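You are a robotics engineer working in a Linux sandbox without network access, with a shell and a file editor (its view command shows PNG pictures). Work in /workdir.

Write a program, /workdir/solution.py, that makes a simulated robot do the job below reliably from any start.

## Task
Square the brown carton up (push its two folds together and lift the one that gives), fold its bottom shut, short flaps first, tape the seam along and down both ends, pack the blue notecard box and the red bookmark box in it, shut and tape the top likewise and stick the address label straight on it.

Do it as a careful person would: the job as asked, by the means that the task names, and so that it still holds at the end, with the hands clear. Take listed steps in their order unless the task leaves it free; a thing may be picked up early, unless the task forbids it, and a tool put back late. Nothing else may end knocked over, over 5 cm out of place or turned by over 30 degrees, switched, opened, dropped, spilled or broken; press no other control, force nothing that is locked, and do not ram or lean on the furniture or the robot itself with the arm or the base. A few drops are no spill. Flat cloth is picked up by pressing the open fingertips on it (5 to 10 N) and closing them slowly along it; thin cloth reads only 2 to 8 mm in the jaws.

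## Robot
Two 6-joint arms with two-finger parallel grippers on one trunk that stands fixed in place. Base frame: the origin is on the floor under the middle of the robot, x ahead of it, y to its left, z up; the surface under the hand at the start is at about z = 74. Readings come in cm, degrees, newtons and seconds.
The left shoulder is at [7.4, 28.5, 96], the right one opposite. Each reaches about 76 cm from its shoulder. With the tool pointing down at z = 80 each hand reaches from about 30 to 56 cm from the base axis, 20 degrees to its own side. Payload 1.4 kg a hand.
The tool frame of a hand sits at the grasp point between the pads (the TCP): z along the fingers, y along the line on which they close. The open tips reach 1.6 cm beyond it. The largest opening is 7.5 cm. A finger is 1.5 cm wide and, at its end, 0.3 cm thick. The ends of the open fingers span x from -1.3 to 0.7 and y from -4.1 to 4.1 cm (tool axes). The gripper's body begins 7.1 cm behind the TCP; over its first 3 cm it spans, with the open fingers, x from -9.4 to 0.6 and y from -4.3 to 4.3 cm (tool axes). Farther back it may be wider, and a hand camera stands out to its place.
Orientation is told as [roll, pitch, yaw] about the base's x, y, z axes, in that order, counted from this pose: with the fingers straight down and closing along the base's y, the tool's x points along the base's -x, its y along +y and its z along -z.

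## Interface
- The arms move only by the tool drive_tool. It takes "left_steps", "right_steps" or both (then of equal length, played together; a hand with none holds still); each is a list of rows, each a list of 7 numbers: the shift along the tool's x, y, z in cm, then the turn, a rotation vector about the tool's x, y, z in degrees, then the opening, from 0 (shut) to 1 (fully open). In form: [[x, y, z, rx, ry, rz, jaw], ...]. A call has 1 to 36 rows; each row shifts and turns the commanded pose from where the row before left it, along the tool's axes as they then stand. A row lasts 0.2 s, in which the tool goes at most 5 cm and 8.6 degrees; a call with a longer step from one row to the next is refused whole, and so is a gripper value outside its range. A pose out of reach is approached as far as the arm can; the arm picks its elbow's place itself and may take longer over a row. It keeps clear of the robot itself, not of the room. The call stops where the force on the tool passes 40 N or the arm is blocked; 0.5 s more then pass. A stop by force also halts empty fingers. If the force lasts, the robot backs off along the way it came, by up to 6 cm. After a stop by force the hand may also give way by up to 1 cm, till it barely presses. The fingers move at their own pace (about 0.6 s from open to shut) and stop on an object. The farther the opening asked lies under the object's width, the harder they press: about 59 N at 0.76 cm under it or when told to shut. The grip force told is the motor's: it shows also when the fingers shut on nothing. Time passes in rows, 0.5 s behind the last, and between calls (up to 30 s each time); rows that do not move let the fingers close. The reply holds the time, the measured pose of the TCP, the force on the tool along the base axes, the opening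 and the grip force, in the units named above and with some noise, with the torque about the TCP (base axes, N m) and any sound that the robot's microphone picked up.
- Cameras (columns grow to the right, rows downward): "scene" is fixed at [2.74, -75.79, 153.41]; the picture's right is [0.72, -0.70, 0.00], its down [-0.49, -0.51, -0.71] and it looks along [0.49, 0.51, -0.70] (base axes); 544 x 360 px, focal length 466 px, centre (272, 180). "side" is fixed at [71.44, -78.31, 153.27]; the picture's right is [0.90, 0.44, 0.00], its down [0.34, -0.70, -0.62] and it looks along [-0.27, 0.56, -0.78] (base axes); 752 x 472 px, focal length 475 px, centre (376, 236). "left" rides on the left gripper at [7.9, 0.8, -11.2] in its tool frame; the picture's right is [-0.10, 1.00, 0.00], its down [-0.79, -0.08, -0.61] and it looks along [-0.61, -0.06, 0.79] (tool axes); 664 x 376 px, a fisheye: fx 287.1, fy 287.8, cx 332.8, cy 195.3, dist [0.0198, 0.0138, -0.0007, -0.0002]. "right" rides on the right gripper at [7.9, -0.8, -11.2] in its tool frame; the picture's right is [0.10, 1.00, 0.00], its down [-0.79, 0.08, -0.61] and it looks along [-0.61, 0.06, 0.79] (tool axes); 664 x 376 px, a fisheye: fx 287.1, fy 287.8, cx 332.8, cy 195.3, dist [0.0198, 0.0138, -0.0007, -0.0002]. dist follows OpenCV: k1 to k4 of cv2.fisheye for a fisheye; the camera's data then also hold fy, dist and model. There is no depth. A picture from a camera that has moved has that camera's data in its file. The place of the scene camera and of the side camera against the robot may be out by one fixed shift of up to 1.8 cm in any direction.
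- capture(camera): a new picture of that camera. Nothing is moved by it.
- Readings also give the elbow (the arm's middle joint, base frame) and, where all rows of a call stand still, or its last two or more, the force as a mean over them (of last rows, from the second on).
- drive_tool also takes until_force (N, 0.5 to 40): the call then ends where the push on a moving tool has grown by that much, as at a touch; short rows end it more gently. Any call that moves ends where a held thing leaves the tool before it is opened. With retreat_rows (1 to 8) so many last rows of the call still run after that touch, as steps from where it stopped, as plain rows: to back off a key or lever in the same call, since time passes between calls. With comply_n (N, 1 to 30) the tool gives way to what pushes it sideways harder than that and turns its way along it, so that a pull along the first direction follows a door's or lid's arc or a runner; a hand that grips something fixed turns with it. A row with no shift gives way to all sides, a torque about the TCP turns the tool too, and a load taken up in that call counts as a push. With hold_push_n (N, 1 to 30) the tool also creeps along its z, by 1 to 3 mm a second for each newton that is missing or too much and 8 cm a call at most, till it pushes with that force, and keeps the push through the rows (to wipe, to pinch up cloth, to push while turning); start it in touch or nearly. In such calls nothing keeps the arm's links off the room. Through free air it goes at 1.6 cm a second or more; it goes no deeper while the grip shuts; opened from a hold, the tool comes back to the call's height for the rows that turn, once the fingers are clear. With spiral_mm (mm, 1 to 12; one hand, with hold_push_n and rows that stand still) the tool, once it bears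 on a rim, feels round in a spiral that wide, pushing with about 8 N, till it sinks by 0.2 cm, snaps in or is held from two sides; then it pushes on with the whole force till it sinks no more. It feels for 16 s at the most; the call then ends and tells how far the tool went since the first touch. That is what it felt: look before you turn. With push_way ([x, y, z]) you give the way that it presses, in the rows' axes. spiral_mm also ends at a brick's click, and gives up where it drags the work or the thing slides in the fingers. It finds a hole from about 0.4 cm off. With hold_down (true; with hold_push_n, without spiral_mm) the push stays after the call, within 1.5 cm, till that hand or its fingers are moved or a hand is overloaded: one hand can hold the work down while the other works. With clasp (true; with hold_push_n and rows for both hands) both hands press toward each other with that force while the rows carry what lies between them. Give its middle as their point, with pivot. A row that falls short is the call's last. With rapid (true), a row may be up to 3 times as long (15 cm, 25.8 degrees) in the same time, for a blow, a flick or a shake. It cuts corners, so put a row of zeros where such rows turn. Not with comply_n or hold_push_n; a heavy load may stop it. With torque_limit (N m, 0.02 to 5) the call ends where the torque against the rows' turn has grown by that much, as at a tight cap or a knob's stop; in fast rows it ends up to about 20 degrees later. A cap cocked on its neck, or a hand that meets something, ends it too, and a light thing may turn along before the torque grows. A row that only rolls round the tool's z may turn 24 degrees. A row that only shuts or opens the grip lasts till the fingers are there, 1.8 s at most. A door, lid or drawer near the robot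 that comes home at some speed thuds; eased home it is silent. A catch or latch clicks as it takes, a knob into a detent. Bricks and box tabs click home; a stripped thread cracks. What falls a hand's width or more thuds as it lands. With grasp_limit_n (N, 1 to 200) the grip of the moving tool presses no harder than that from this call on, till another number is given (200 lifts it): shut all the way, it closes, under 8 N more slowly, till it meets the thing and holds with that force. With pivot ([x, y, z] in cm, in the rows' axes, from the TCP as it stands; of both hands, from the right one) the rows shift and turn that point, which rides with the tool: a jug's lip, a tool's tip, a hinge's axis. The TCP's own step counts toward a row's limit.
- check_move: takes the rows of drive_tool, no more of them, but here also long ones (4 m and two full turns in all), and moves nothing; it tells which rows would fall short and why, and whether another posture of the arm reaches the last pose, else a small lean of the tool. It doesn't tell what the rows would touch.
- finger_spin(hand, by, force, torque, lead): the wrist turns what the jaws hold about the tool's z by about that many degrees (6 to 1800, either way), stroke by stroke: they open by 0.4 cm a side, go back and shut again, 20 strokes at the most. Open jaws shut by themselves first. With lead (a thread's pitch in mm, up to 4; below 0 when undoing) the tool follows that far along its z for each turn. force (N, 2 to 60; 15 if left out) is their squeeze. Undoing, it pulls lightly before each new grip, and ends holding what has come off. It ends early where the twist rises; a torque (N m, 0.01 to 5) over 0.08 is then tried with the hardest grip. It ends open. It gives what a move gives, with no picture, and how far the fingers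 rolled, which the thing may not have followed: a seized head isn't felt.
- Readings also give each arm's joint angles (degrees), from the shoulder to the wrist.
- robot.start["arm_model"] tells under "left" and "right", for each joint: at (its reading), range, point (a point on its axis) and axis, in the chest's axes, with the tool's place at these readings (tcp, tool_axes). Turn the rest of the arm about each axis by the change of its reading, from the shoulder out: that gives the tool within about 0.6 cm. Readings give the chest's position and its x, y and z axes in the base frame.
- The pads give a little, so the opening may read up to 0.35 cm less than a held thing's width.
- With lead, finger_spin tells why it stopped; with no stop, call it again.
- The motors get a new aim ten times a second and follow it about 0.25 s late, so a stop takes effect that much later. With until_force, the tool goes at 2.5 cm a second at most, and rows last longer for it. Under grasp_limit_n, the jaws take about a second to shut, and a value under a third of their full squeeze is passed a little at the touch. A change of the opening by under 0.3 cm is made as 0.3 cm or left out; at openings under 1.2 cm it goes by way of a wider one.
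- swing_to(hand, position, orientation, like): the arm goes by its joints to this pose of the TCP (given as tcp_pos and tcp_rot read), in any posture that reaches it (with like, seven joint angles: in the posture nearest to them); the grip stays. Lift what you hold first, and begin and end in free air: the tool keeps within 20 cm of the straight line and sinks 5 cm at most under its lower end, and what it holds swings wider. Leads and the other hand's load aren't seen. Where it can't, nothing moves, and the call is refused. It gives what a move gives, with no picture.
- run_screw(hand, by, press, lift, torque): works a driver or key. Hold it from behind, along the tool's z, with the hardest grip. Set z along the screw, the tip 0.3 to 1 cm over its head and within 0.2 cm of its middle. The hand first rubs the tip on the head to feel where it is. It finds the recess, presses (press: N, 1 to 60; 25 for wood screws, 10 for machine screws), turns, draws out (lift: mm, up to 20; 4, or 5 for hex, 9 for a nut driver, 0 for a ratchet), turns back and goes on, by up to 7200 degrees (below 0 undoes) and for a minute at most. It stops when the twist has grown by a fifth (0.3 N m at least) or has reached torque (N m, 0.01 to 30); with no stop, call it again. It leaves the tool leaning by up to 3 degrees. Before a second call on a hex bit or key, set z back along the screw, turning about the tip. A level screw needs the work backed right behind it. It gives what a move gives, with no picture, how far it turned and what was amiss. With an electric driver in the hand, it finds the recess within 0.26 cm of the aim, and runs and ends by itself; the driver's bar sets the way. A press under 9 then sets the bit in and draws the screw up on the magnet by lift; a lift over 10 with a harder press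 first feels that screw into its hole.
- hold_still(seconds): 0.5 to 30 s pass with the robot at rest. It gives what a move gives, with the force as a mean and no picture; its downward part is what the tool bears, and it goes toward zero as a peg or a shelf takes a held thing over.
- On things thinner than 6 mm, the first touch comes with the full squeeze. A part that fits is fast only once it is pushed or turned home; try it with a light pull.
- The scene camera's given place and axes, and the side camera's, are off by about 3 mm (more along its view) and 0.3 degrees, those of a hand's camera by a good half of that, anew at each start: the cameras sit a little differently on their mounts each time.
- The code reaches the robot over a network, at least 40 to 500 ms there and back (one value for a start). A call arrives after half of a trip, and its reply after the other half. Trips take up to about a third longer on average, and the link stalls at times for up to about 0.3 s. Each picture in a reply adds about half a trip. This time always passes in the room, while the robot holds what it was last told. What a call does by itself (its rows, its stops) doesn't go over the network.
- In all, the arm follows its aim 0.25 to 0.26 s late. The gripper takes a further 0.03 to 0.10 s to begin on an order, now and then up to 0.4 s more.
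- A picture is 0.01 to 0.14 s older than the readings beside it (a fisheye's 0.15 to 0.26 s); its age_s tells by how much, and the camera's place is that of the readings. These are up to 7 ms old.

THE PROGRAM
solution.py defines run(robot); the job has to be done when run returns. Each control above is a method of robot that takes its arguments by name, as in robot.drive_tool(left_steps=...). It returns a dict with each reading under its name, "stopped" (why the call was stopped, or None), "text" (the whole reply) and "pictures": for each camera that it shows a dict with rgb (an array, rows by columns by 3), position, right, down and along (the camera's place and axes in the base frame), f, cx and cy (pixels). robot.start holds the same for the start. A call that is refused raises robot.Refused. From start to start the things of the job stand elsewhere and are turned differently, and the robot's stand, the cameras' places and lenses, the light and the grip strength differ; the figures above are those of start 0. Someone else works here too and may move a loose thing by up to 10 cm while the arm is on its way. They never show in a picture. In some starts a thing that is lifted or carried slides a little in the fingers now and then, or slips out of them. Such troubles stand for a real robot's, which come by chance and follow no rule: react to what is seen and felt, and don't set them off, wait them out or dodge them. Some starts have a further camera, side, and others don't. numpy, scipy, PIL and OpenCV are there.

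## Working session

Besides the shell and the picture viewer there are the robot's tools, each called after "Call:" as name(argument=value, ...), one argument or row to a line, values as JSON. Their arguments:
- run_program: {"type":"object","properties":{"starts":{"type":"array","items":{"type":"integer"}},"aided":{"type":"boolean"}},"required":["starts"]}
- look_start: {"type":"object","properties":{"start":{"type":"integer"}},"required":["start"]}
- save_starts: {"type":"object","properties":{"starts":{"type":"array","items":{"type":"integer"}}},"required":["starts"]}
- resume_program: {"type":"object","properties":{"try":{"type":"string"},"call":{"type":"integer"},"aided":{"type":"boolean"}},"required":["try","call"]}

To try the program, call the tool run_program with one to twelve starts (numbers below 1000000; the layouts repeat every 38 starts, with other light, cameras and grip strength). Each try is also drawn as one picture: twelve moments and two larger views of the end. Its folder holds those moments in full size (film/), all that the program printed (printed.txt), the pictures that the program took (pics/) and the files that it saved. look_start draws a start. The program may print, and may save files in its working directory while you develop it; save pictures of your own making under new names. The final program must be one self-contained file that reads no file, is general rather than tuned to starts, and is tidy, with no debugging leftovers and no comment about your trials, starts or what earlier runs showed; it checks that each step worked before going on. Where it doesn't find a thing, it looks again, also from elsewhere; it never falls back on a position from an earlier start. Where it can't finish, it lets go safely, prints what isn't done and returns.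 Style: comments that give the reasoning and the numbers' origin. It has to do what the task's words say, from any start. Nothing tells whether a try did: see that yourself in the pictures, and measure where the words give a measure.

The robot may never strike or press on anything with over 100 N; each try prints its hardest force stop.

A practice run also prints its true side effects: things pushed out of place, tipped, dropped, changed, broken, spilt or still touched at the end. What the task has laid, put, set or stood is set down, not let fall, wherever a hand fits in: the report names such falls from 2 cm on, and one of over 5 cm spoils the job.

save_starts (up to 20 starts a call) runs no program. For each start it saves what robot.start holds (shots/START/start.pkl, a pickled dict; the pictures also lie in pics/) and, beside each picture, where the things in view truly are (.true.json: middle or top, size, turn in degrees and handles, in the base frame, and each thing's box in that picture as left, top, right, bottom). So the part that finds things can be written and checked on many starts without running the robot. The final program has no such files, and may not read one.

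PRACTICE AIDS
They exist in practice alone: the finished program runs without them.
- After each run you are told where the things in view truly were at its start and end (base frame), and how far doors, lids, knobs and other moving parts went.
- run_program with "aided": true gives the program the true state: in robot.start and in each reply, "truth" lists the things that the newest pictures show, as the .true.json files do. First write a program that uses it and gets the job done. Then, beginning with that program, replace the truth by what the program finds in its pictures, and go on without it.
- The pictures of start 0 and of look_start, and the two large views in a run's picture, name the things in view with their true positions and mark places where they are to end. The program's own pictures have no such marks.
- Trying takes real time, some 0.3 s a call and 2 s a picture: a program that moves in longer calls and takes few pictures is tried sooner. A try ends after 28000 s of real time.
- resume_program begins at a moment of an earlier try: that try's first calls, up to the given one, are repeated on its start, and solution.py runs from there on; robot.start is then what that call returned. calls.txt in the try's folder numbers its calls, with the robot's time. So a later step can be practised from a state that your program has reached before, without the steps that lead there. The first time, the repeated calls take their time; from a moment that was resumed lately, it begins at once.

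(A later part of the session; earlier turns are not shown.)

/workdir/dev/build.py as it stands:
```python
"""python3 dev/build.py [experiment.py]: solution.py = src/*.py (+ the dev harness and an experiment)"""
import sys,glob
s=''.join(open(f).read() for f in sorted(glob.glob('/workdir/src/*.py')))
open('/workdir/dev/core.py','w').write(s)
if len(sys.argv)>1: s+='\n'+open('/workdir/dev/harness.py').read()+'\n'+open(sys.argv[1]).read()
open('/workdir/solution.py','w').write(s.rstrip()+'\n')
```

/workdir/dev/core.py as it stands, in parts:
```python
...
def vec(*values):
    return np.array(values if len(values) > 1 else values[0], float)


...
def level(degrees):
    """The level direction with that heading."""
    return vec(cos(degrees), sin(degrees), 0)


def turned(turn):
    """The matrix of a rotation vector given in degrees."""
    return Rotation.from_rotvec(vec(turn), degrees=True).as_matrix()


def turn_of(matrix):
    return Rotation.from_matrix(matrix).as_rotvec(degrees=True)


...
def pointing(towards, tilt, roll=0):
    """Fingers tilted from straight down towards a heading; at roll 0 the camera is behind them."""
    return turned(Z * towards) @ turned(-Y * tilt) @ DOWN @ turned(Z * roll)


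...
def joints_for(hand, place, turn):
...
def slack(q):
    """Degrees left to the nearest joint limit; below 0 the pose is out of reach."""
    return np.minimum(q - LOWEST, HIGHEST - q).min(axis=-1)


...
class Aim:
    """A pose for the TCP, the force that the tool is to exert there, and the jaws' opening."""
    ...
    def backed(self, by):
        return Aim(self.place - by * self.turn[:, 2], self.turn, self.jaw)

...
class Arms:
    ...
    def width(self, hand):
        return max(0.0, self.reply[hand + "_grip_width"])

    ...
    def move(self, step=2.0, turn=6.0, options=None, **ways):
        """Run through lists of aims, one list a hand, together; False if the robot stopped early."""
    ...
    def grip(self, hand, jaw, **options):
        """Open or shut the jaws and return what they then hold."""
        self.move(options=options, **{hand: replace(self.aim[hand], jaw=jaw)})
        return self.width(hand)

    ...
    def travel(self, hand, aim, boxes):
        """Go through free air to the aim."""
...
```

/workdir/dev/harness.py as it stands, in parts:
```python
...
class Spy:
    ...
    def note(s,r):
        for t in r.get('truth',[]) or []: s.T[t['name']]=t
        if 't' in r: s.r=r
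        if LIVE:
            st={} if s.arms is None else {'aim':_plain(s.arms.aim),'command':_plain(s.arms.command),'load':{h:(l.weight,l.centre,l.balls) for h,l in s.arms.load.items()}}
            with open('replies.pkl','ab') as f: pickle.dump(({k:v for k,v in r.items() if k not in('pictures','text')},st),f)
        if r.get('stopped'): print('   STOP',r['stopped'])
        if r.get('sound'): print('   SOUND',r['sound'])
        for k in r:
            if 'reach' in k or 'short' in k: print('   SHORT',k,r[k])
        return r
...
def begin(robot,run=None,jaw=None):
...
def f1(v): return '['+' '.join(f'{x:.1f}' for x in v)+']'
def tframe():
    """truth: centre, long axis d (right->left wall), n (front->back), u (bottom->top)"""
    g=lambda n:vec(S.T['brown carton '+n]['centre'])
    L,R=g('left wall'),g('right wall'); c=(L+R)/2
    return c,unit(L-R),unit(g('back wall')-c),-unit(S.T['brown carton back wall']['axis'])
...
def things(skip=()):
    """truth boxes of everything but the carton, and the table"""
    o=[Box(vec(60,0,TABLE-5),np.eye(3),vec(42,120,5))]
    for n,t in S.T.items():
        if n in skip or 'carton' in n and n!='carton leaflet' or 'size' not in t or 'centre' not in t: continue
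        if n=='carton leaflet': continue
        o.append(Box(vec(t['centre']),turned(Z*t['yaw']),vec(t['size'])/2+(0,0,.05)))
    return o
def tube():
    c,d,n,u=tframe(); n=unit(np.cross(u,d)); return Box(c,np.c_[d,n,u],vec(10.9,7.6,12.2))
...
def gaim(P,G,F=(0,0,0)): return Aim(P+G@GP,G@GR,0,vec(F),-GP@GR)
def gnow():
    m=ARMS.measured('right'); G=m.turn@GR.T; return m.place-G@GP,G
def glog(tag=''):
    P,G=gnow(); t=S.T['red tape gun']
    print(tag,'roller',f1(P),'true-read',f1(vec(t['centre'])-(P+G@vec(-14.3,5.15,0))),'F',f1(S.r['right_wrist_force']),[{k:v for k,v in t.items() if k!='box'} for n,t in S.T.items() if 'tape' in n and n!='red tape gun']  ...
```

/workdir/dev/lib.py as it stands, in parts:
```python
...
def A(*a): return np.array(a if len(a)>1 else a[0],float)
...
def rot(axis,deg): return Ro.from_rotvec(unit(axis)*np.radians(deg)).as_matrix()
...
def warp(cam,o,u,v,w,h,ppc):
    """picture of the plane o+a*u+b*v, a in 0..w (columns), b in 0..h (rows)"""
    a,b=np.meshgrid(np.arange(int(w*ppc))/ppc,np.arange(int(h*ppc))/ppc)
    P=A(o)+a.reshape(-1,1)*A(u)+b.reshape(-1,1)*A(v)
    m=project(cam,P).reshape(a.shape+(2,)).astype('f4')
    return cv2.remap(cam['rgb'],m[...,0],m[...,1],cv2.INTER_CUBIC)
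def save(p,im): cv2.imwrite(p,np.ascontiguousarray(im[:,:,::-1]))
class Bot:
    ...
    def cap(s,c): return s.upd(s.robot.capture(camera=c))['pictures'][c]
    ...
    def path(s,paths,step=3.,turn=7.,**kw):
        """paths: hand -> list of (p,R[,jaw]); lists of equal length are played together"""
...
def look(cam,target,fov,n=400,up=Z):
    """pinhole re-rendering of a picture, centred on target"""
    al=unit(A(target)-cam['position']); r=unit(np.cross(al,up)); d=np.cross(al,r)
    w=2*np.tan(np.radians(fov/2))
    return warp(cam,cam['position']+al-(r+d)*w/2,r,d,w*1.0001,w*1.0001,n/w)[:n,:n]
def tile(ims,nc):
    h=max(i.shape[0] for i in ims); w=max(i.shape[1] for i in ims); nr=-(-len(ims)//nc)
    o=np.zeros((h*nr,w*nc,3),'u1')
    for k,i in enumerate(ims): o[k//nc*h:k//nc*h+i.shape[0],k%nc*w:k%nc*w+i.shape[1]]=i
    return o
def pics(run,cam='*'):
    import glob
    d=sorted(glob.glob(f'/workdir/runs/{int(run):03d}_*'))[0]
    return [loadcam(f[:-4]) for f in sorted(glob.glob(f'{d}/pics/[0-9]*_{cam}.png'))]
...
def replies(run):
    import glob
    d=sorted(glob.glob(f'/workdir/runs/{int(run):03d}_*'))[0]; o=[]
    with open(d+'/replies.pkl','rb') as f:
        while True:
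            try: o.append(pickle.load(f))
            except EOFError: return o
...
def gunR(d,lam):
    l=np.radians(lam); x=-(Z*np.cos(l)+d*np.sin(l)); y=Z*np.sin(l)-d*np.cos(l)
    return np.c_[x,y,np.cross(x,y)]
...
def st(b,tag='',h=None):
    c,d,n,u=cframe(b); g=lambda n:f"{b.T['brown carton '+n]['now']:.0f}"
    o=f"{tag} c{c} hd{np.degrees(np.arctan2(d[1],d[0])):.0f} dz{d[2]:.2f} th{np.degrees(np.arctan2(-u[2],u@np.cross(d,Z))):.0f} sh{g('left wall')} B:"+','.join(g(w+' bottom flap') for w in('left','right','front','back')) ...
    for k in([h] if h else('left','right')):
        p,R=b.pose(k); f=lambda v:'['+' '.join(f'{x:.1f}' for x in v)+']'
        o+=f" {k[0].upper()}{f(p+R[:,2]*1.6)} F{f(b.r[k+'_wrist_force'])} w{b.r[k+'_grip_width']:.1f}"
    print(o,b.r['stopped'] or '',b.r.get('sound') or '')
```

```bash
cd /workdir; ./lg 48;  python3 - <<'E'
import sys; sys.path.insert(0,'dev')
from lib import *
s=pics(48,'side'); l=pics(48,'left')
save('v/a.png',tile([look(p,A(43,0,89),20,420) for p in s]+[look(p,A(43,-1,88),50,420) for p in l]+[cv2.resize(l[-1]['rgb'],(420,238))],3))
E
```

```text
 c[43.7 -13.5 86.1] hd94 dz0.00 th90 sh90 B:90,90,90,90 T:0,-0,0,1 L[28.3 42.0 98.5] e[0.0 0.0 0.0] F[-0.8 -0.8 0.6] w0.0 R[42.6 10.8 105.8] e[0.3 -0.0 0.0] F[-0.5 -0.9 -3.7] w2.2
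 roller [41.3 5.6 86.6] true-read [2.0 -0.7 -1.3] F [-0.5 -0.9 -3.7] 
away roller [40.5 8.6 84.1] true-read [1.8 -0.8 -1.4] F [0.5 2.8 -4.1] 
 c[43.7 -13.5 86.1] hd94 dz0.00 th90 sh90 B:90,90,90,90 T:0,-0,0,1 L[28.3 42.0 98.5] e[0.0 0.0 0.0] F[0.1 0.1 -0.6] w0.0 R[42.2 10.5 103.9] e[0.2 0.4 -0.4] F[0.5 2.8 -4.1] w2.2
away roller [40.6 11.2 84.8] true-read [1.4 -0.7 -1.4] F [0.3 0.9 -1.9] 
 c[43.7 -13.7 86.1] hd94 dz0.00 th90 sh90 B:90,90,90,90 T:0,-0,0,1 L[28.3 42.0 98.5] e[0.0 0.0 0.0] F[0.8 0.5 -0.2] w0.0 R[42.7 4.2 103.4] e[0.2 0.5 0.2] F[0.3 0.9 -1.9] w2.2
away roller [40.8 8.5 100.5] true-read [1.6 -0.6 -1.3] F [-1.8 -2.1 -5.7] 
 c[43.7 -13.7 86.1] hd94 dz0.00 th90 sh90 B:90,90,90,90 T:0,-0,0,1 L[52.4 29.0 91.1] e[-0.3 0.1 0.0] F[-0.9 0.0 -0.4] w7.5 R[42.7 4.9 120.0] e[0.4 -0.1 -0.1] F[-1.8 -2.1 -5.7] w2.2
```

View /workdir/v/a.png

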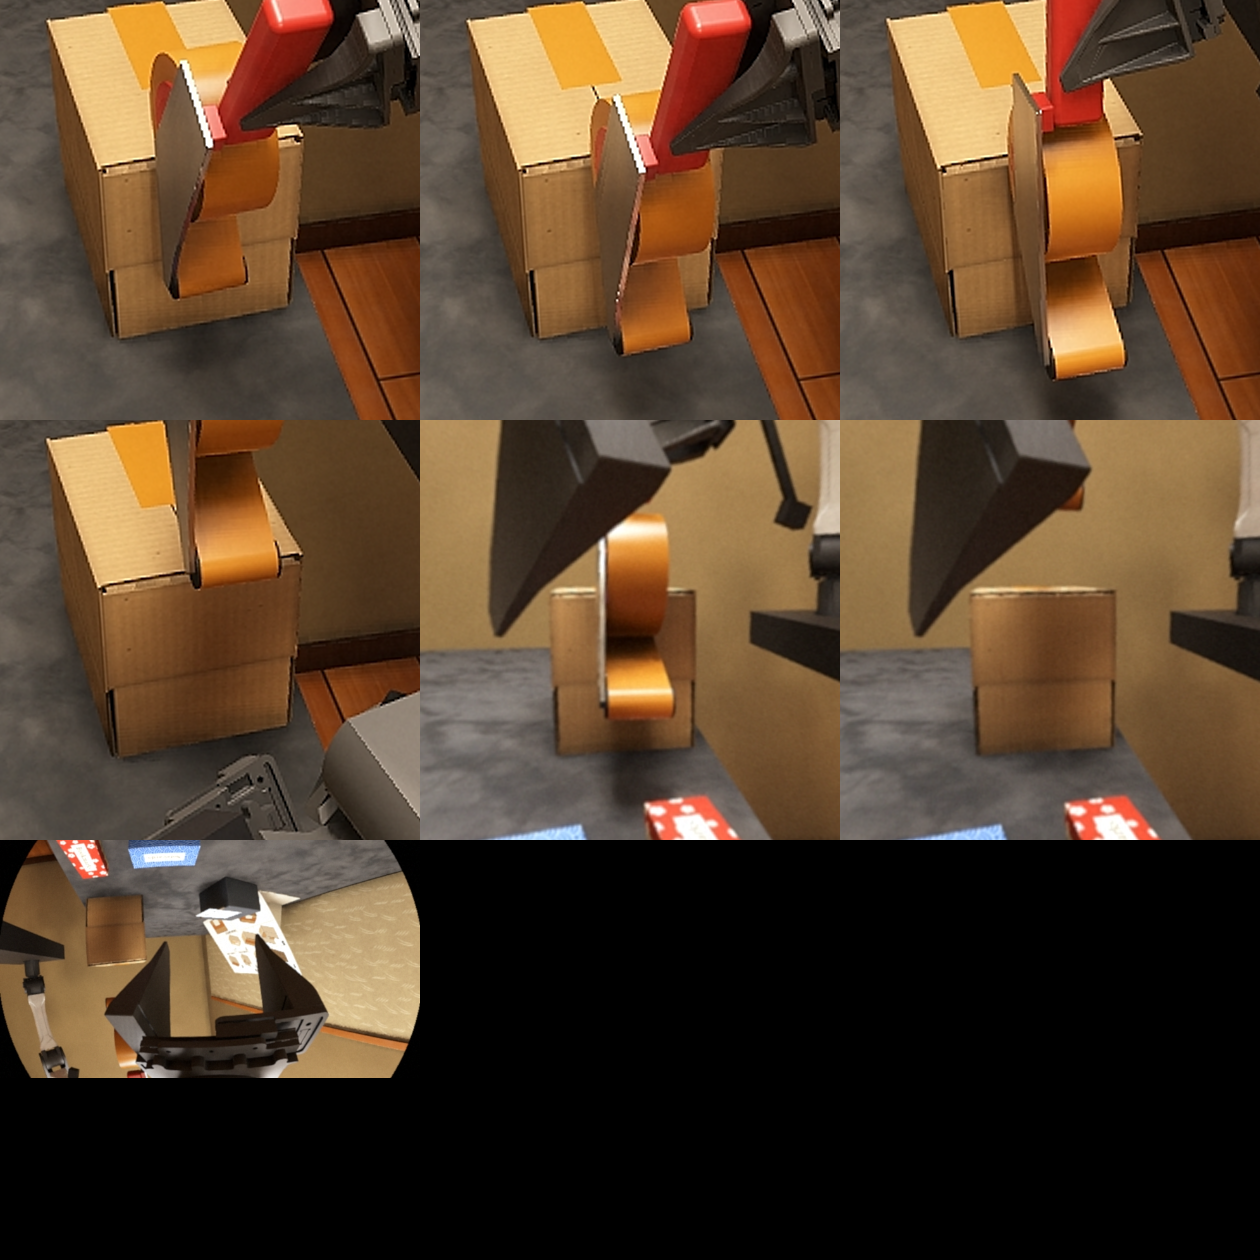

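```bash
cd /workdir; ls runs/047_start21/film; tail -21 runs/047_start21/calls.txt | tr '\n' ';'; python3 - <<'E'
import sys,glob; sys.path.insert(0,'dev')
from lib import *
fs=sorted(glob.glob('runs/047_start21/film/*.png'))
ims=[cv2.imread(f)[:,:,::-1] for f in fs]; print(ims[0].shape)
k=ims[0].shape[1]/544
o=[cv2.resize(i[int(95*k):int(235*k),int(160*k):int(290*k)],(312,336),interpolation=cv2.INTER_CUBIC) for i in ims]
s=pics(48,'side')[1]
w=warp(s,A(43.7,-13.5,91.2)-rot(Z,94)@A(13,-10,0),rot(Z,94)@X,-rot(Z,94)@Y,26,20,12)
save('v/a.png',tile(o[4:11]+[w],4))
E
```

```text
00_247s.png
01_247s.png
02_262s.png
03_262s.png
04_262s.png
05_273s.png
06_273s.png
07_289s.png
08_289s.png
09_289s.png
10_299s.png
11_299s.png
154 269.5 s capture;155 272.9 s drive_tool;156 273.0 s capture;157 276.9 s drive_tool;158 277.1 s capture;159 281.2 s drive_tool;160 281.3 s capture;161 286.9 s drive_tool;162 287.0 s capture;163 288.9 s drive_tool;164 289.0 s capture;165 290.8 s drive_tool;166 290.9 s capture;167 292.6 s drive_tool;168 292.7 s capture;169 295.0 s drive_tool;170 295.1 s capture;171 297.1 s drive_tool;172 297.2 s capture;173 299.1 s drive_tool;174 299.2 s capture;(400, 640, 3)
```

View /workdir/v/a.png

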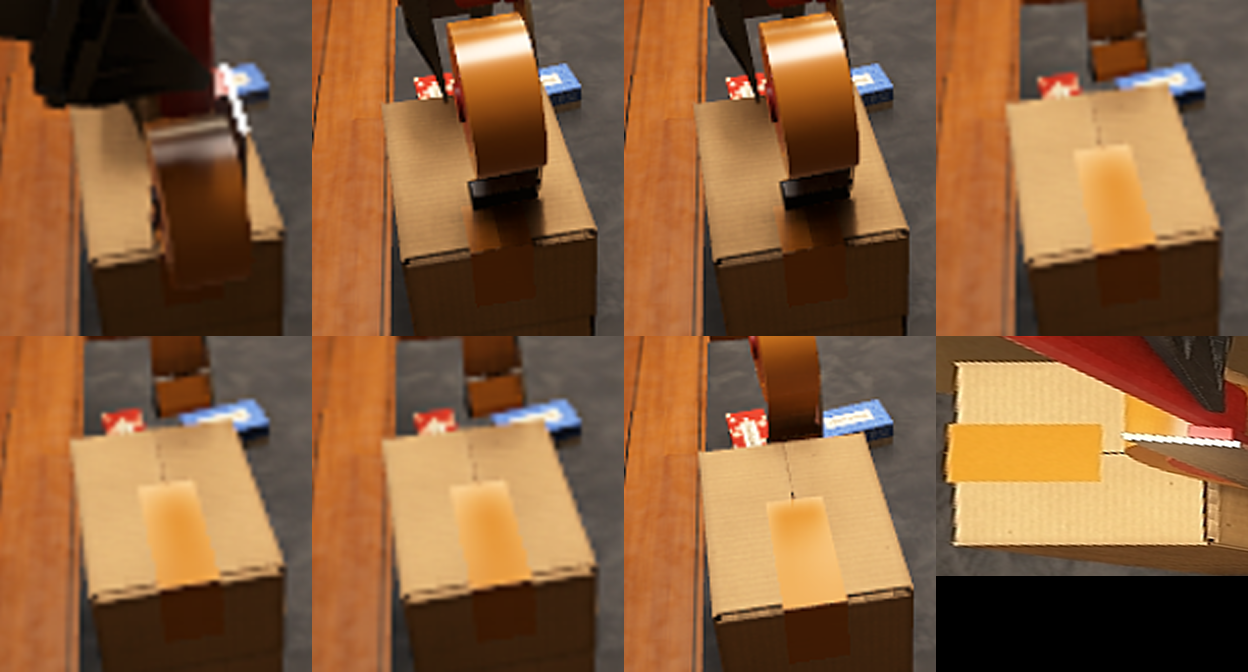

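```bash
cd /workdir; python3 - <<'E'
import sys,glob; sys.path.insert(0,'dev')
from lib import *
keys=set()
for f in glob.glob('runs/*/replies.pkl'):
    for r,c in replies(int(f.split('/')[1][:3])): keys|=set(r)
print([k for k in keys if not k.startswith(('left_','right_','chest'))])
for run in (46,47):
    for r,c in replies(run):
        for t in r.get('truth',[]) or []:
            if 'gun' in t['name']:
                v=A(t['handles'][0])-A(t['centre']); print(run,t['centre'],v,t['yaw'],t['tilt'],{k:x for k,x in t.items() if k not in('name','centre','handles','yaw','tilt','box','size')})
E
cat > x/e.py <<'E'
def run(robot):
    global GR
    a=begin(robot,46); st(''); h='right'
    GR=turned(Z*6)@GR; glog()
    if a.width(h)<1: return
    c,d,n,u=tframe(); n=np.cross(d,Z); mid=vec(c[0],c[1],91.2)+Z*1.3-X*.7
    def g(s,z,l,fd=0,fz=0): return gaim(mid+d*s+Z*z,lib.gunR(d,l),d*fd+Z*fz)
    L=a.aim['left']; a.move(left=[replace(L,force=0*Z),L.backed(4)],step=1)
    a.travel('left',Aim(vec(28,42,100),pointing(0,10),0),things()+[tube()])
    for s,l in((2,10),(5,10),(5,20),(5,30),(5,40),(7,40),(7,50),(9,50)):
        a.move(right=g(s,1.1,l,1,-6),step=.7); cap('scene'); glog(f'{s} {l}'); print(S.r['text'][-200:] if 'text' in S.r and l==30 else '')
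E
python3 dev/build.py x/e.py; python3 dev/mock.py r46
```

```text
['stopped in row 3 (right hand)', 'stopped', 'right hand out of reach, approached as far as the arm can', 'taken', 'stopped in row 4 (right hand)', 'truth', 'stopped in row 3 (left hand)', 'stops so far', 'heard', 'stopped in row 11 (right hand)', 'arm_model', "left joints allow a turn about the tool's z of", 'stopped in row 20 (right hand)', 't', "right joints allow a turn about the tool's z of", 'left hand out of reach, approached as far as the arm can']
46 [41.3, -48.8, 84.2] [-4.8 -8.3  0. ] 49.0 3 {'foot_top_z': [80.9, 87.5]}
46 [41.3, -48.8, 84.2] [-4.8 -8.3  0. ] 49.0 3 {'foot_top_z': [80.9, 87.5]}
46 [45.7, -39.9, 95.4] [ 0.2 -4.   8.6] 93.0 90 {'foot_top_z': [79.3, 111.5]}
46 [45.7, -39.9, 95.4] [ 0.2 -4.   8.6] 93.0 90 {'foot_top_z': [79.3, 111.5]}
46 [45.5, -35.6, 95.3] [ 0.2 -3.9  8.7] 93.0 90 {'foot_top_z': [79.2, 111.5]}
46 [45.5, -35.6, 95.3] [ 0.2 -3.9  8.7] 93.0 90 {'foot_top_z': [79.2, 111.5]}
46 [45.5, -35.6, 95.3] [ 0.2 -3.8  8.7] 93.0 90 {'foot_top_z': [79.2, 111.5]}
46 [45.5, -35.6, 95.3] [ 0.2 -3.8  8.7] 93.0 90 {'foot_top_z': [79.2, 111.5]}
46 [45.3, -34.7, 99.0] [ 0.2 -3.1  9. ] 94.0 90 {'foot_top_z': [82.6, 115.5]}
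46 [45.3, -34.7, 99.0] [ 0.2 -3.1  9. ] 94.0 90 {'foot_top_z': [82.6, 115.5]}
46 [44.7, -28.6, 105.6] [ 0.1 -0.3  9.5] 98.0 90 {'foot_top_z': [89.3, 122.0]}
46 [44.8, -28.6, 105.6] [ 0.  -0.3  9.6] 98.0 90 {'foot_top_z': [89.3, 122.0]}
46 [44.3, -23.3, 107.0] [-0.3  2.7  9.1] -84.0 90 {'foot_top_z': [91.1, 123.0]}
46 [44.4, -23.3, 107.0] [-0.4  2.7  9.1] -83.0 90 {'foot_top_z': [91.1, 123.0]}
46 [44.4, -18.6, 107.3] [-0.4  3.8  8.7] -84.0 90 {'foot_top_z': [90.9, 123.7]}
46 [44.4, -18.6, 107.3] [-0.4  3.8  8.7] -84.0 90 {'foot_top_z': [90.9, 123.7]}
46 [44.4, -18.6, 107.3] [-0.4  3.8  8.7] -84.0 90 {'foot_top_z': [90.9, 123.7]}
47 [44.7, -18.5, 107.3] [-0.8  3.7  8.7] -74.0 92 {'foot_top_z': [90.8, 123.7]}
47 [44.7, -18.5, 107.3] [-0.8  3.7  8.7] -74.0 92 {'foot_top_z': [90.8, 123.7]}
47 [44.7, -18.5, 107.3] [-0.8  3.7  8.7] -74.0 92 {'foot_top_z': [90.8, 123.7]}
47 [44.7, -18.5, 107.3] [-0.8  3.7  8.7] -74.0 92 {'foot_top_z': [90.8, 123.7]}
47 [44.7, -18.5, 107.3] [-0.8  3.7  8.7] -74.0 92 {'foot_top_z': [90.8, 123.7]}
47 [44.1, -8.7, 107.1] [-1.   6.   7.3] -80.0 91 {'foot_top_z': [90.7, 123.6]}
47 [44.1, -8.7, 107.1] [-0.9  6.   7.3] -80.0 91 {'foot_top_z': [90.7, 123.6]}
47 [44.0, 5.7, 105.0] [-1.5  8.3  4.3] -79.0 91 {'foot_top_z': [90.6, 119.3]}
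47 [44.0, 5.7, 105.0] [-1.5  8.3  4.3] -79.0 91 {'foot_top_z': [90.6, 119.3]}
47 [43.8, 9.8, 104.6] [-1.7  8.6  3.5] -79.0 91 {'foot_top_z': [91.1, 118.1]}
47 [43.8, 9.8, 104.6] [-1.7  8.6  3.5] -79.0 91 {'foot_top_z': [91.1, 118.1]}
47 [43.8, 9.7, 100.7] [-1.7  8.7  3.4] -79.0 90 {'foot_top_z': [87.3, 114.0]}
47 [43.8, 9.7, 100.7] [-1.7  8.7  3.4] -79.0 90 {'foot_top_z': [87.3, 114.0]}
47 [43.7, 8.6, 98.3] [-1.6  8.8  3.1] -80.0 90 {'foot_top_z': [85.3, 111.3]}
47 [43.7, 8.6, 98.3] [-1.6  8.8  3.1] -80.0 90 {'foot_top_z': [85.3, 111.3]}
47 [43.5, 5.6, 99.2] [-1.3  7.7  5.5] -80.0 91 {'foot_top_z': [83.8, 114.6]}
47 [43.5, 5.6, 99.2] [-1.3  7.7  5.4] -80.0 91 {'foot_top_z': [83.8, 114.5]}
47 [43.4, 2.7, 99.5] [-1.   6.   7.3] -80.0 91 {'foot_top_z': [83.1, 116.0]}
47 [43.4, 2.7, 99.5] [-1.   6.   7.3] -80.0 91 {'foot_top_z': [83.1, 116.0]}
47 [43.4, 6.2, 100.4] [-1.   5.9  7.3] -79.0 92 {'foot_top_z': [83.9, 116.9]}
47 [43.4, 6.2, 100.4] [-1.   5.9  7.3] -79.0 92 {'foot_top_z': [83.9, 116.9]}mock ok 10 calls 73 rows
```

```bash
cd /workdir; sed -i "s/if r.get('sound'): print('   SOUND',r\['sound'\])/if r.get('heard'): print('   HEARD',r['heard'])/" dev/harness.py; python3 - <<'E'
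import sys,glob; sys.path.insert(0,'dev')
from lib import *
for f in sorted(glob.glob('runs/*/replies.pkl')):
    n=int(f.split('/')[1][:3])
    for r,c in replies(n):
        if r.get('heard'): print(n,r.get('t'),r['heard'])
E
python3 dev/build.py x/e.py; python3 dev/mock.py r46
```

```text
45 267.4 rip
45 272.0 rip
46 256.1 rip
46 258.3 rip
46 262.2 rip, rip
46 266.4 rip
46 269.2 rip
47 281.2 rip, rip, rip
47 286.9 rip
47 288.9 snapmock ok 10 calls 73 rows
```

Call:
resume_program(
  try="046_start21",
  call=154,
  aided=true,
)

```text
start 21: the program ran to its end; ended at 292 s after 18 calls; force stops 0; side effects: order gun is still touched; picture: runs/049_start21/film.png
truly, at the start (base frame, cm): brown carton middle [46.4, -8.5, 74.2], turned -83.0 degrees; blue notecard box middle [51.0, 19.8, 75.6], turned 103.0 degrees; brown carton inside top [42.2, -9.0, 81.6], turned -83.0 degrees; red bookmark box middle [39.8, 17.4, 75.3], turned -173.0 degrees; address label middle [67.8, 4.6, 81.5], turned -98.0 degrees; brown carton front bottom flap middle [38.0, -9.6, 74.2], turned to 0.0 degrees (shut 90.0, open 0.0); brown carton left bottom flap middle [37.9, -6.3, 74.8], turned to 0.0 degrees (shut 90.0, open 0.0); brown carton back bottom flap middle [39.8, -24.0, 75.1], turned to 0.0 degrees (shut 90.0, open 0.0); brown carton right bottom flap middle [40.6, -27.1, 74.4], turned to -0.0 degrees (shut 90.0, open 0.0); brown carton left wall middle [46.0, -5.3, 74.8], turned to 2.0 degrees (shut 90.0, open 0.0); brown carton back wall middle [48.3, -22.9, 75.1], turned to 178.0 degrees (shut 90.0, open 0.0); brown carton right wall middle [48.7, -26.1, 74.4], turned to 2.0 degrees (shut 90.0, open 0.0); brown carton left top flap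 middle [54.0, -4.2, 74.8], turned to 0.0 degrees (shut 90.0, open 0.0); brown carton front top flap middle [54.9, -7.4, 74.2], turned to 0.0 degrees (shut 90.0, open 0.0); brown carton back top flap middle [56.7, -21.8, 75.1], turned to 0.0 degrees (shut 90.0, open 0.0); brown carton right top flap middle [56.7, -25.1, 74.4], turned to -0.0 degrees (shut 90.0, open 0.0)
truly, at the end (base frame, cm): brown carton middle [36.1, -11.9, 86.1], turned -85.0 degrees; blue notecard box middle [51.0, 19.8, 75.6], turned 103.0 degrees; brown carton inside top [43.5, -11.3, 90.4], turned -85.0 degrees; red bookmark box middle [39.5, 18.3, 75.3], turned -172.0 degrees; address label middle [67.8, 4.6, 81.5], turned -98.0 degrees; red tape gun middle [44.2, 5.2, 105.0], turned -79.0 degrees; brown carton left bottom flap middle [42.9, -4.3, 90.6], turned to 90.0 degrees (shut 90.0, open 0.0); brown carton left wall middle [42.6, -0.7, 86.1], turned to 89.6 degrees (shut 90.0, open 0.0); brown carton back bottom flap middle [47.3, -11.0, 91.0], turned to 89.9 degrees (shut 90.0, open 0.0); brown carton front bottom flap middle [39.8, -11.6, 90.9], turned to 90.3 degrees (shut 90.0, open 0.0); brown carton back wall middle [51.0, -10.7, 86.1], turned to 90.4 degrees (shut 90.0, open 0.0); brown carton left top flap middle [42.6, -0.7, 78.0], turned to 0.0 degrees (shut 90.0, open 0.0); brown carton right bottom flap middle [44.2, -18.3, 90.6], turned to 90.0 degrees (shut 90.0, open 0.0); brown carton back top flap middle [50.8, -10.7, 77.6], turned to 2.8 degrees (shut 90.0, open 0.0); brown carton front top flap middle [36.1, -11.9, 77.6], turned to 0.1 degrees (shut 90.0, open 0.0); brown carton right wall middle [44.5, -21.9, 86.1], turned to 89.6 degrees (shut 90.0, open 0.0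)
truly, parts that move: brown carton front bottom flap turns from 90 (shut) to 0 (open) degrees: 0 at the start, 0 to 90.3 on the way, 90.3 at the end; brown carton left bottom flap turns from 90 (shut) to 0 (open) degrees: 0 at the start, 0 to 90 on the way, 90 at the end; brown carton back bottom flap turns from 90 (shut) to 0 (open) degrees: 0 at the start, 0 to 89.9 on the way, 89.9 at the end; brown carton right bottom flap turns from 90 (shut) to 0 (open) degrees: -0 at the start, -0 to 90 on the way, 90 at the end; brown carton left wall turns from 90 (shut) to 0 (open) degrees: 2 at the start, 2 to 89.6 on the way, 89.6 at the end; brown carton back wall turns from 90 (shut) to 0 (open) degrees: 178 at the start, 90.4 to 178 on the way, 90.4 at the end; brown carton right wall turns from 90 (shut) to 0 (open) degrees: 2 at the start, 2 to 89.6 on the way, 89.6 at the end; brown carton left top flap turns from 90 (shut) to 0 (open) degrees: 0 at the start, 0 to 0 on the way, 0 at the end
```

```bash
cd /workdir; ./lg 49 | grep -v '^$';  ./vw 49 scene 8 43 -8 93 18 320
```

```text
 c[43.5 -11.3 86.1] hd95 dz0.00 th90 sh90 B:90,90,90,90 T:0,-0,0,2 L[42.8 -8.5 91.3] e[0.0 0.1 0.0] F[-0.7 -0.6 12.9] w2.7 R[44.8 -15.2 113.3] e[0.1 0.1 -0.2] F[-0.5 -0.9 1.8] w2.2
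 roller [43.1 -15.3 93.4] true-read [1.2 -0.6 -1.1] F [-0.5 -0.9 1.8] 
   HEARD rip, rip
2 10 roller [42.5 -9.3 93.4] true-read [1.4 -0.8 -1.1] F [-1.4 -1.3 1.6] 
   HEARD rip
5 10 roller [42.2 -6.3 93.4] true-read [1.5 -0.7 -1.1] F [-1.7 -2.1 0.2] 
5 20 roller [42.1 -6.0 93.2] true-read [1.6 -0.7 -1.1] F [-2.0 -1.8 2.1] 
   HEARD rip
5 30 roller [42.2 -5.8 93.0] true-read [1.8 -0.7 -1.1] F [-0.5 -1.7 1.4] 
: [10.19, -23.01, 121.7]
right joints allow a turn about the tool's z of: [130.0, -100.0]
chest position: [0.01, 0.01, 96.01]
chest axes: [[1.0, 0.0, 0.0], [0.0, 1.0, 0.0], [0.0, 0.0, 1.0]]
heard: rip
5 40 roller [42.5 -5.3 92.8] true-read [2.0 -0.7 -1.0] F [-0.8 -1.5 0.4] 
7 40 roller [42.5 -3.4 92.8] true-read [2.1 -0.8 -1.1] F [-1.2 -2.7 -0.4] 
7 50 roller [42.6 -3.1 92.6] true-read [2.4 -0.7 -1.0] F [-1.2 -1.8 0.0] 
9 50 roller [42.4 -1.2 92.5] true-read [2.4 -0.8 -0.9] F [-0.6 -6.5 -0.7] 
```

View /workdir/v/a.png

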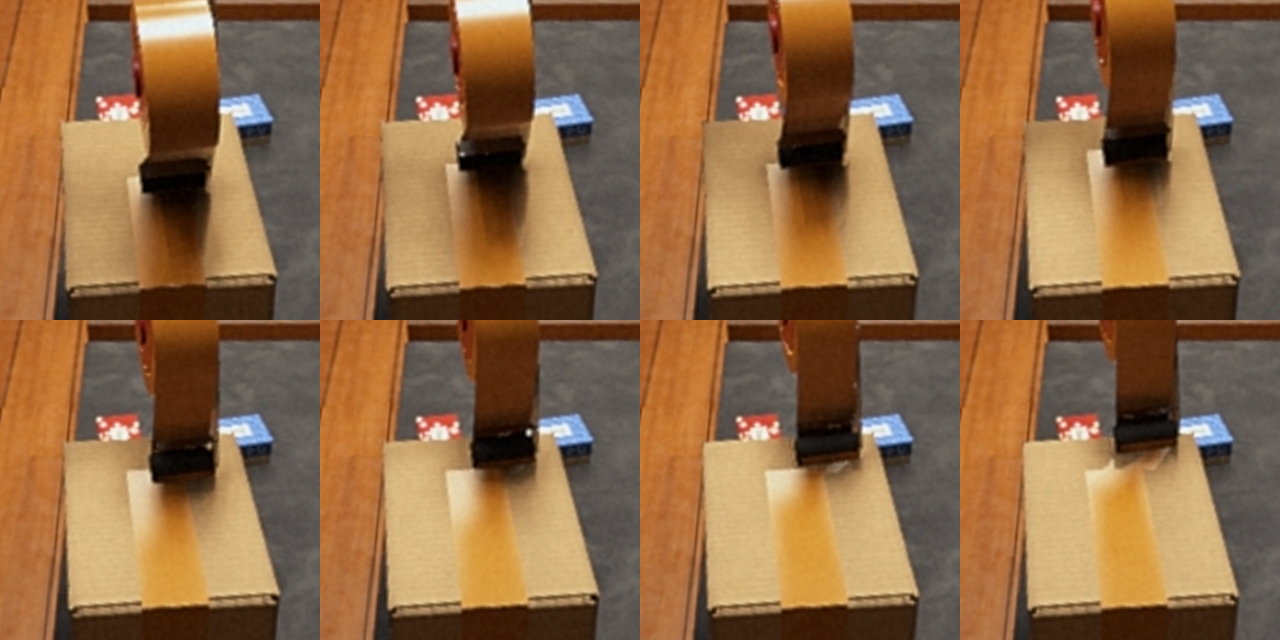

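```bash
cd /workdir; cat >> dev/harness.py <<'E'
def gtrue():
    """true roller place and gun axes from centre, handle and tilt"""
    t=S.T['red tape gun']; P,G=gnow(); v=vec(t['handles'][0])-t['centre']
    def res(w):
        R=turned(w)@G; return np.r_[R@vec(-9.34,-1.7,0)-v,(np.degrees(np.arccos(R[2,2]))-t['tilt'])*.1,w*.002]
    R=turned(least_squares(res,np.zeros(3)).x)@G
    return vec(t['centre'])+R@vec(14.3,-5.15,0),R
E
cat > x/e.py <<'E'
def run(robot):
    global GR
    a=begin(robot,46); st(''); h='right'
    GR=turned(Z*6)@GR; glog()
    if a.width(h)<1: return
    c,d,n,u=tframe(); n=np.cross(d,Z); mid=vec(c[0],c[1],91.2)
    off=np.zeros(3); rot=np.eye(3)
    def g(s,z,l,fd=0,fz=0): return gaim(mid+d*s+Z*z-off,rot.T@lib.gunR(d,l),d*fd+Z*fz)
    def see(tag,cam='scene'):
        nonlocal off,rot
        cap(cam); P,G=gnow(); Pt,Gt=gtrue(); off=Pt-P; rot=Gt@G.T; c=tframe()[0]; e=Pt-vec(c[0],c[1],91.2)
        print(tag,'roller s,n,z',f1([e@d,e@n,e[2]]),'axis',f1(100*Gt[:,2]@np.c_[d,n,Z]),'off',f1(off),'rot',f1(turn_of(rot)),'F',f1(S.r['right_wrist_force']),'c',f1(c))
    see('start')
    L=a.aim['left']; a.move(left=[replace(L,force=0*Z),L.backed(4)],step=1)
    a.travel('left',Aim(vec(28,42,100),pointing(0,10),0),things()+[tube()])
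    for s,l in((-1,10),(2,20),(3,30),(4,40),(6,40),(7,50),(9.5,52)):
        a.move(right=g(s,1.1,l,1,-6),step=.7); see(f'{s} {l}')
    a.move(right=[g(10,1.1,52,1,-2),g(12.2,.8,55,1,0)],step=.7); see('beyond')
    a.move(right=[g(12.4,-2,55,0,-1)],step=.7); see('down','side')
    a.move(right=[g(12,-5,55,0,-1)],step=.7); see('down','side')
    a.move(right=[g(12,-5.5,40,0,-1)],step=.7); see('tilt','side')
    a.move(right=[g(13,-6,25,0,-1)],step=.7); see('tilt','side')
    a.move(right=[g(17,-6,25,0,0)],step=.7); see('away','side')
E
python3 dev/build.py x/e.py; python3 dev/mock.py r46; head -4 /tmp/mock/out.txt
```

```text
   HEARD rip
 c[43.5 -11.3 86.1] hd95 dz0.00 th90 sh90 B:90,90,90,90 T:0,-0,0,2 L[42.8 -8.4 91.3] e[0.1 0.1 0.0] F[-0.2 0.6 11.9] w2.7 R[44.8 -15.2 113.3] e[0.1 0.1 -0.2] F[-1.1 -2.2 0.8] w2.2
 roller [43.0 -15.3 93.4] true-read [1.0 -0.7 -1.1] F [-1.1 -2.2 0.8] 
start roller s,n,z [-5.6 0.3 1.0] axis [-1.6 -100.0 -0.0] off [1.2 -1.6 -1.2] rot [-3.3 -0.9 1.1] F [-1.1 -2.2 0.8] c [43.5 -11.3 86.1]Traceback (most recent call last):
  File "/workdir/dev/mock.py", line 45, in <module>
    runpy.run_path('/workdir/solution.py',run_name='sol')['run'](m); print('mock ok',m.n,'calls',m.rows,'rows',file=sys.stderr)
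    ~~~~~~~~~~~~~~~~~~~~~~~~~~~~~~~~~~~~~~~~~~~~~~~~~~~~~~~~~~~~^^^
  File "/workdir/solution.py", line 503, in run
    a.move(right=g(s,1.1,l,1,-6),step=.7); see(f'{s} {l}')
    ~~~~~~^^^^^^^^^^^^^^^^^^^^^^^^^^^^^^^
  File "/workdir/solution.py", line 271, in move
    new[hand] = (aim, self.command_for(hand, aim))
                      ~~~~~~~~~~~~~~~~^^^^^^^^^^^
  File "/workdir/solution.py", line 255, in command_for
    raise GiveUp(f"the {hand} hand cannot reach {aim.place.round()}")
sol.GiveUp: the right hand cannot reach [ 37.  32. 105.]
```

Call:
resume_program(
  try="046_start21",
  call=154,
  aided=true,
)

```text
start 21: the program crashed; ended at 292 s after 17 calls; force stops 0; side effects: order gun is still touched; picture: runs/050_start21/film.png
truly, at the start (base frame, cm): brown carton middle [46.4, -8.5, 74.2], turned -83.0 degrees; blue notecard box middle [51.0, 19.8, 75.6], turned 103.0 degrees; brown carton inside top [42.2, -9.0, 81.6], turned -83.0 degrees; red bookmark box middle [39.8, 17.4, 75.3], turned -173.0 degrees; address label middle [67.8, 4.6, 81.5], turned -98.0 degrees; brown carton front bottom flap middle [38.0, -9.6, 74.2], turned to 0.0 degrees (shut 90.0, open 0.0); brown carton left bottom flap middle [37.9, -6.3, 74.8], turned to 0.0 degrees (shut 90.0, open 0.0); brown carton back bottom flap middle [39.8, -24.0, 75.1], turned to 0.0 degrees (shut 90.0, open 0.0); brown carton right bottom flap middle [40.6, -27.1, 74.4], turned to -0.0 degrees (shut 90.0, open 0.0); brown carton left wall middle [46.0, -5.3, 74.8], turned to 2.0 degrees (shut 90.0, open 0.0); brown carton back wall middle [48.3, -22.9, 75.1], turned to 178.0 degrees (shut 90.0, open 0.0); brown carton right wall middle [48.7, -26.1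, 74.4], turned to 2.0 degrees (shut 90.0, open 0.0); brown carton left top flap middle [54.0, -4.2, 74.8], turned to 0.0 degrees (shut 90.0, open 0.0); brown carton front top flap middle [54.9, -7.4, 74.2], turned to 0.0 degrees (shut 90.0, open 0.0); brown carton back top flap middle [56.7, -21.8, 75.1], turned to 0.0 degrees (shut 90.0, open 0.0); brown carton right top flap middle [56.7, -25.1, 74.4], turned to -0.0 degrees (shut 90.0, open 0.0)
truly, at the end (base frame, cm): brown carton middle [36.0, -11.9, 86.1], turned -85.0 degrees; blue notecard box middle [51.0, 19.8, 75.6], turned 103.0 degrees; brown carton inside top [43.4, -11.3, 90.4], turned -85.0 degrees; red bookmark box middle [39.5, 18.3, 75.3], turned -172.0 degrees; address label middle [67.8, 4.6, 81.5], turned -98.0 degrees; red tape gun middle [42.3, 6.4, 105.2], turned -85.0 degrees; brown carton left bottom flap middle [42.8, -4.4, 90.6], turned to 90.0 degrees (shut 90.0, open 0.0); brown carton left wall middle [42.5, -0.7, 86.1], turned to 89.6 degrees (shut 90.0, open 0.0); brown carton back bottom flap middle [47.1, -11.0, 91.0], turned to 89.9 degrees (shut 90.0, open 0.0); brown carton front bottom flap middle [39.7, -11.6, 90.9], turned to 90.3 degrees (shut 90.0, open 0.0); brown carton left top flap middle [42.5, -0.7, 78.0], turned to 0.0 degrees (shut 90.0, open 0.0); brown carton back wall middle [50.8, -10.7, 86.1], turned to 90.4 degrees (shut 90.0, open 0.0); brown carton right bottom flap middle [44.1, -18.3, 90.6], turned to 90.0 degrees (shut 90.0, open 0.0); brown carton back top flap middle [50.7, -10.7, 77.6], turned to 1.8 degrees (shut 90.0, open 0.0); brown carton front top flap middle [36.0, -11.9, 77.6], turned to 0.3 degrees (shut 90.0, open 0.0); brown carton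 right wall middle [44.4, -22.0, 86.2], turned to 89.6 degrees (shut 90.0, open 0.0)
truly, parts that move: brown carton front bottom flap turns from 90 (shut) to 0 (open) degrees: 0 at the start, 0 to 90.3 on the way, 90.3 at the end; brown carton left bottom flap turns from 90 (shut) to 0 (open) degrees: 0 at the start, 0 to 90 on the way, 90 at the end; brown carton back bottom flap turns from 90 (shut) to 0 (open) degrees: 0 at the start, 0 to 89.9 on the way, 89.9 at the end; brown carton right bottom flap turns from 90 (shut) to 0 (open) degrees: -0 at the start, -0 to 90 on the way, 90 at the end; brown carton left wall turns from 90 (shut) to 0 (open) degrees: 2 at the start, 2 to 89.6 on the way, 89.6 at the end; brown carton back wall turns from 90 (shut) to 0 (open) degrees: 178 at the start, 90.4 to 178 on the way, 90.4 at the end; brown carton right wall turns from 90 (shut) to 0 (open) degrees: 2 at the start, 2 to 89.6 on the way, 89.6 at the end; brown carton left top flap turns from 90 (shut) to 0 (open) degrees: 0 at the start, 0 to 0 on the way, 0 at the end
Traceback (most recent call last):
  File "solution.py", line 504, in run
    a.move(right=[g(10,1.1,52,1,-2),g(12.2,.8,55,1,0)],step=.7); see('beyond')
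    ~~~~~~^^^^^^^^^^^^^^^^^^^^^^^^^^^^^^^^^^^^^^^^^^^^^^^^^^^^^
  File "solution.py", line 271, in move
    new[hand] = (aim, self.command_for(hand, aim))
                      ~~~~~~~~~~~~~~~~^^^^^^^^^^^
  File "solution.py", line 255, in command_for
    raise GiveUp(f"the {hand} hand cannot reach {aim.place.round()}")
<run_path>.GiveUp: the right hand cannot reach [ 39.  16. 108.]
```

```bash
cd /workdir; ./lg 50 | grep -v '^$';  ./vw 50 scene 4 43 -6 93 18 320; python3 - <<'E'
import sys; sys.path.insert(0,'dev')
from lib import *
r=[r for r,c in replies(50) if 't' in r][-1]; print(r['right_joint angles'])
E
```

```text
 c[43.5 -11.3 86.1] hd95 dz0.00 th90 sh90 B:90,90,90,90 T:0,-0,0,2 L[42.8 -8.5 91.3] e[0.0 0.1 0.0] F[-0.7 -0.6 12.9] w2.7 R[44.8 -15.2 113.3] e[0.1 0.1 -0.2] F[-0.5 -0.9 1.8] w2.2
 roller [43.1 -15.3 93.4] true-read [1.2 -0.6 -1.1] F [-0.5 -0.9 1.8] 
start roller s,n,z [-5.4 1.1 1.0] axis [-4.3 -99.8 -3.5] off [1.9 -1.4 -1.2] rot [-2.9 -2.7 2.5] F [-0.5 -0.9 1.8] c [43.5 -11.3 86.1]
   HEARD rip
-1 10 roller s,n,z [-0.8 0.7 0.9] axis [4.6 -99.9 -1.7] off [2.2 -1.6 -1.4] rot [-3.4 -3.3 -0.5] F [-1.3 -2.2 0.3] c [43.5 -11.3 86.1]
   HEARD rip, rip
2 20 roller s,n,z [2.7 0.5 1.0] axis [-4.1 -99.9 -0.0] off [2.4 -1.8 -1.2] rot [-3.7 -3.3 1.7] F [0.1 -1.6 -0.8] c [43.5 -11.3 86.1]
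   HEARD rip
3 30 roller s,n,z [3.6 0.5 1.0] axis [-3.2 -99.9 1.7] off [2.4 -2.0 -0.9] rot [-4.2 -2.3 3.6] F [-1.9 -3.2 0.0] c [43.5 -11.3 86.1]
4 40 roller s,n,z [4.5 0.6 1.0] axis [2.0 -100.0 -0.0] off [2.7 -2.2 -0.6] rot [-4.8 -2.2 2.7] F [-1.6 -3.0 -0.4] c [43.5 -11.3 86.1]
   HEARD rip
6 40 roller s,n,z [6.5 0.5 1.0] axis [-0.9 -100.0 -0.0] off [2.8 -2.1 -0.6] rot [-4.6 -2.1 3.5] F [0.5 -1.4 1.4] c [43.5 -11.3 86.1]
   HEARD rip
7 50 roller s,n,z [7.5 0.6 1.0] axis [0.4 -100.0 -0.0] off [3.0 -2.1 -0.4] rot [-4.8 -2.0 3.2] F [-1.4 -4.4 -0.1] c [43.5 -11.3 86.1]
   HEARD rip
9.5 52 roller s,n,z [10.1 0.4 0.9] axis [0.5 -100.0 -0.0] off [3.1 -2.0 -0.5] rot [-4.4 -2.0 3.1] F [-0.1 -3.2 0.3] c [43.5 -11.3 86.2]
[68.7, 55.7, 0.0, 26.8, 52.7, 164.5, -9.0]
```

View /workdir/v/a.png

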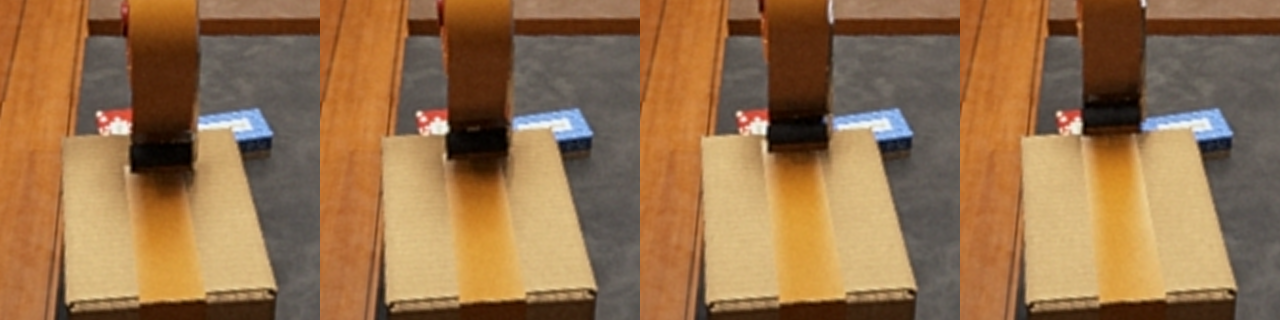

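```bash
cd /workdir
python3 - <<'E'
import sys; sys.path.insert(0,'dev')
from core import *
import lib
GP,GR=lib.grip(1,15,20); GR=turned(Z*6)@GR
off=vec(3.1,-2,-.5); rot=turned([-4.4,-2,3.1]); d=level(95); mid=vec(43.5,-11.3,91.2)
for yaw in (0,6,12):
  for l in (35,40,45,50,55):
    o=[]
    for s,z in((12.2,.8),(12.2,-5),(11.7,-5)):
        G=rot.T@lib.gunR(level(95+yaw),l); P=mid+d*s+Z*z-off
        q=joints_for('right',P+G@GP,G@GR); o.append(f'{slack(q):.0f} e{q[2]:.0f}')
    print(yaw,l,o)
E
```

```text
0 35 ['19 e47', '19 e65', '19 e68']
0 40 ['17 e34', '17 e57', '17 e60']
0 45 ['-1 e14', '15 e47', '15 e51']
0 50 ['-1 e14', '13 e35', '13 e41']
0 55 ['-1 e14', '-1 e14', '10 e25']
6 35 ['23 e64', '23 e79', '23 e80']
6 40 ['20 e58', '20 e73', '21 e75']
6 45 ['18 e52', '18 e67', '18 e69']
6 50 ['16 e46', '16 e62', '16 e64']
6 55 ['14 e39', '14 e56', '14 e59']
12 35 ['27 e76', '27 e89', '27 e90']
12 40 ['25 e72', '25 e84', '25 e86']
12 45 ['22 e68', '22 e80', '22 e82']
12 50 ['20 e65', '20 e76', '20 e78']
12 55 ['18 e62', '18 e73', '18 e75']
```

```bash
cd /workdir; python3 - <<'E'
s=open('x/e.py').read()
s=s.replace("lib.gunR(d,l)","lib.gunR(turned(Z*(6 if s>5 else 0))@d,l)")
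s=s[:s.index("    for s,l in((-1,10)")]+'''    for s,l in((-1,10),(3,30),(7,45),(9.5,50)):
        a.move(right=g(s,1.1,l,1,-6),step=.7); see(f'{s} {l}')
    a.move(right=[g(10,1.1,52,2,-2),g(12.2,.8,52,2,0)],step=.7); see('beyond')
    a.move(right=[g(12.4,-2,52,0,-2)],step=.7); see('down','side')
    a.move(right=[g(12,-5,52,0,-2)],step=.7); see('down','side')
    for l in(44,36,28,20,10):
        a.move(right=[g(12.2+max(0,38-l)*.1,-5.5,l,0,-2)],step=.7); see(f'tilt {l}','side')
    a.move(right=[g(22,-6,10,0,0)],step=.7); see('away','side')
    a.move(right=[g(18,12,0,0,0)],step=2); see('away','side')
'''
open('x/e.py','w').write(s)
E
python3 dev/build.py x/e.py; python3 dev/mock.py r46 2>&1 | tail -1
```

```text
sol.GiveUp: the right hand cannot reach [ 37.  26. 106.]
```

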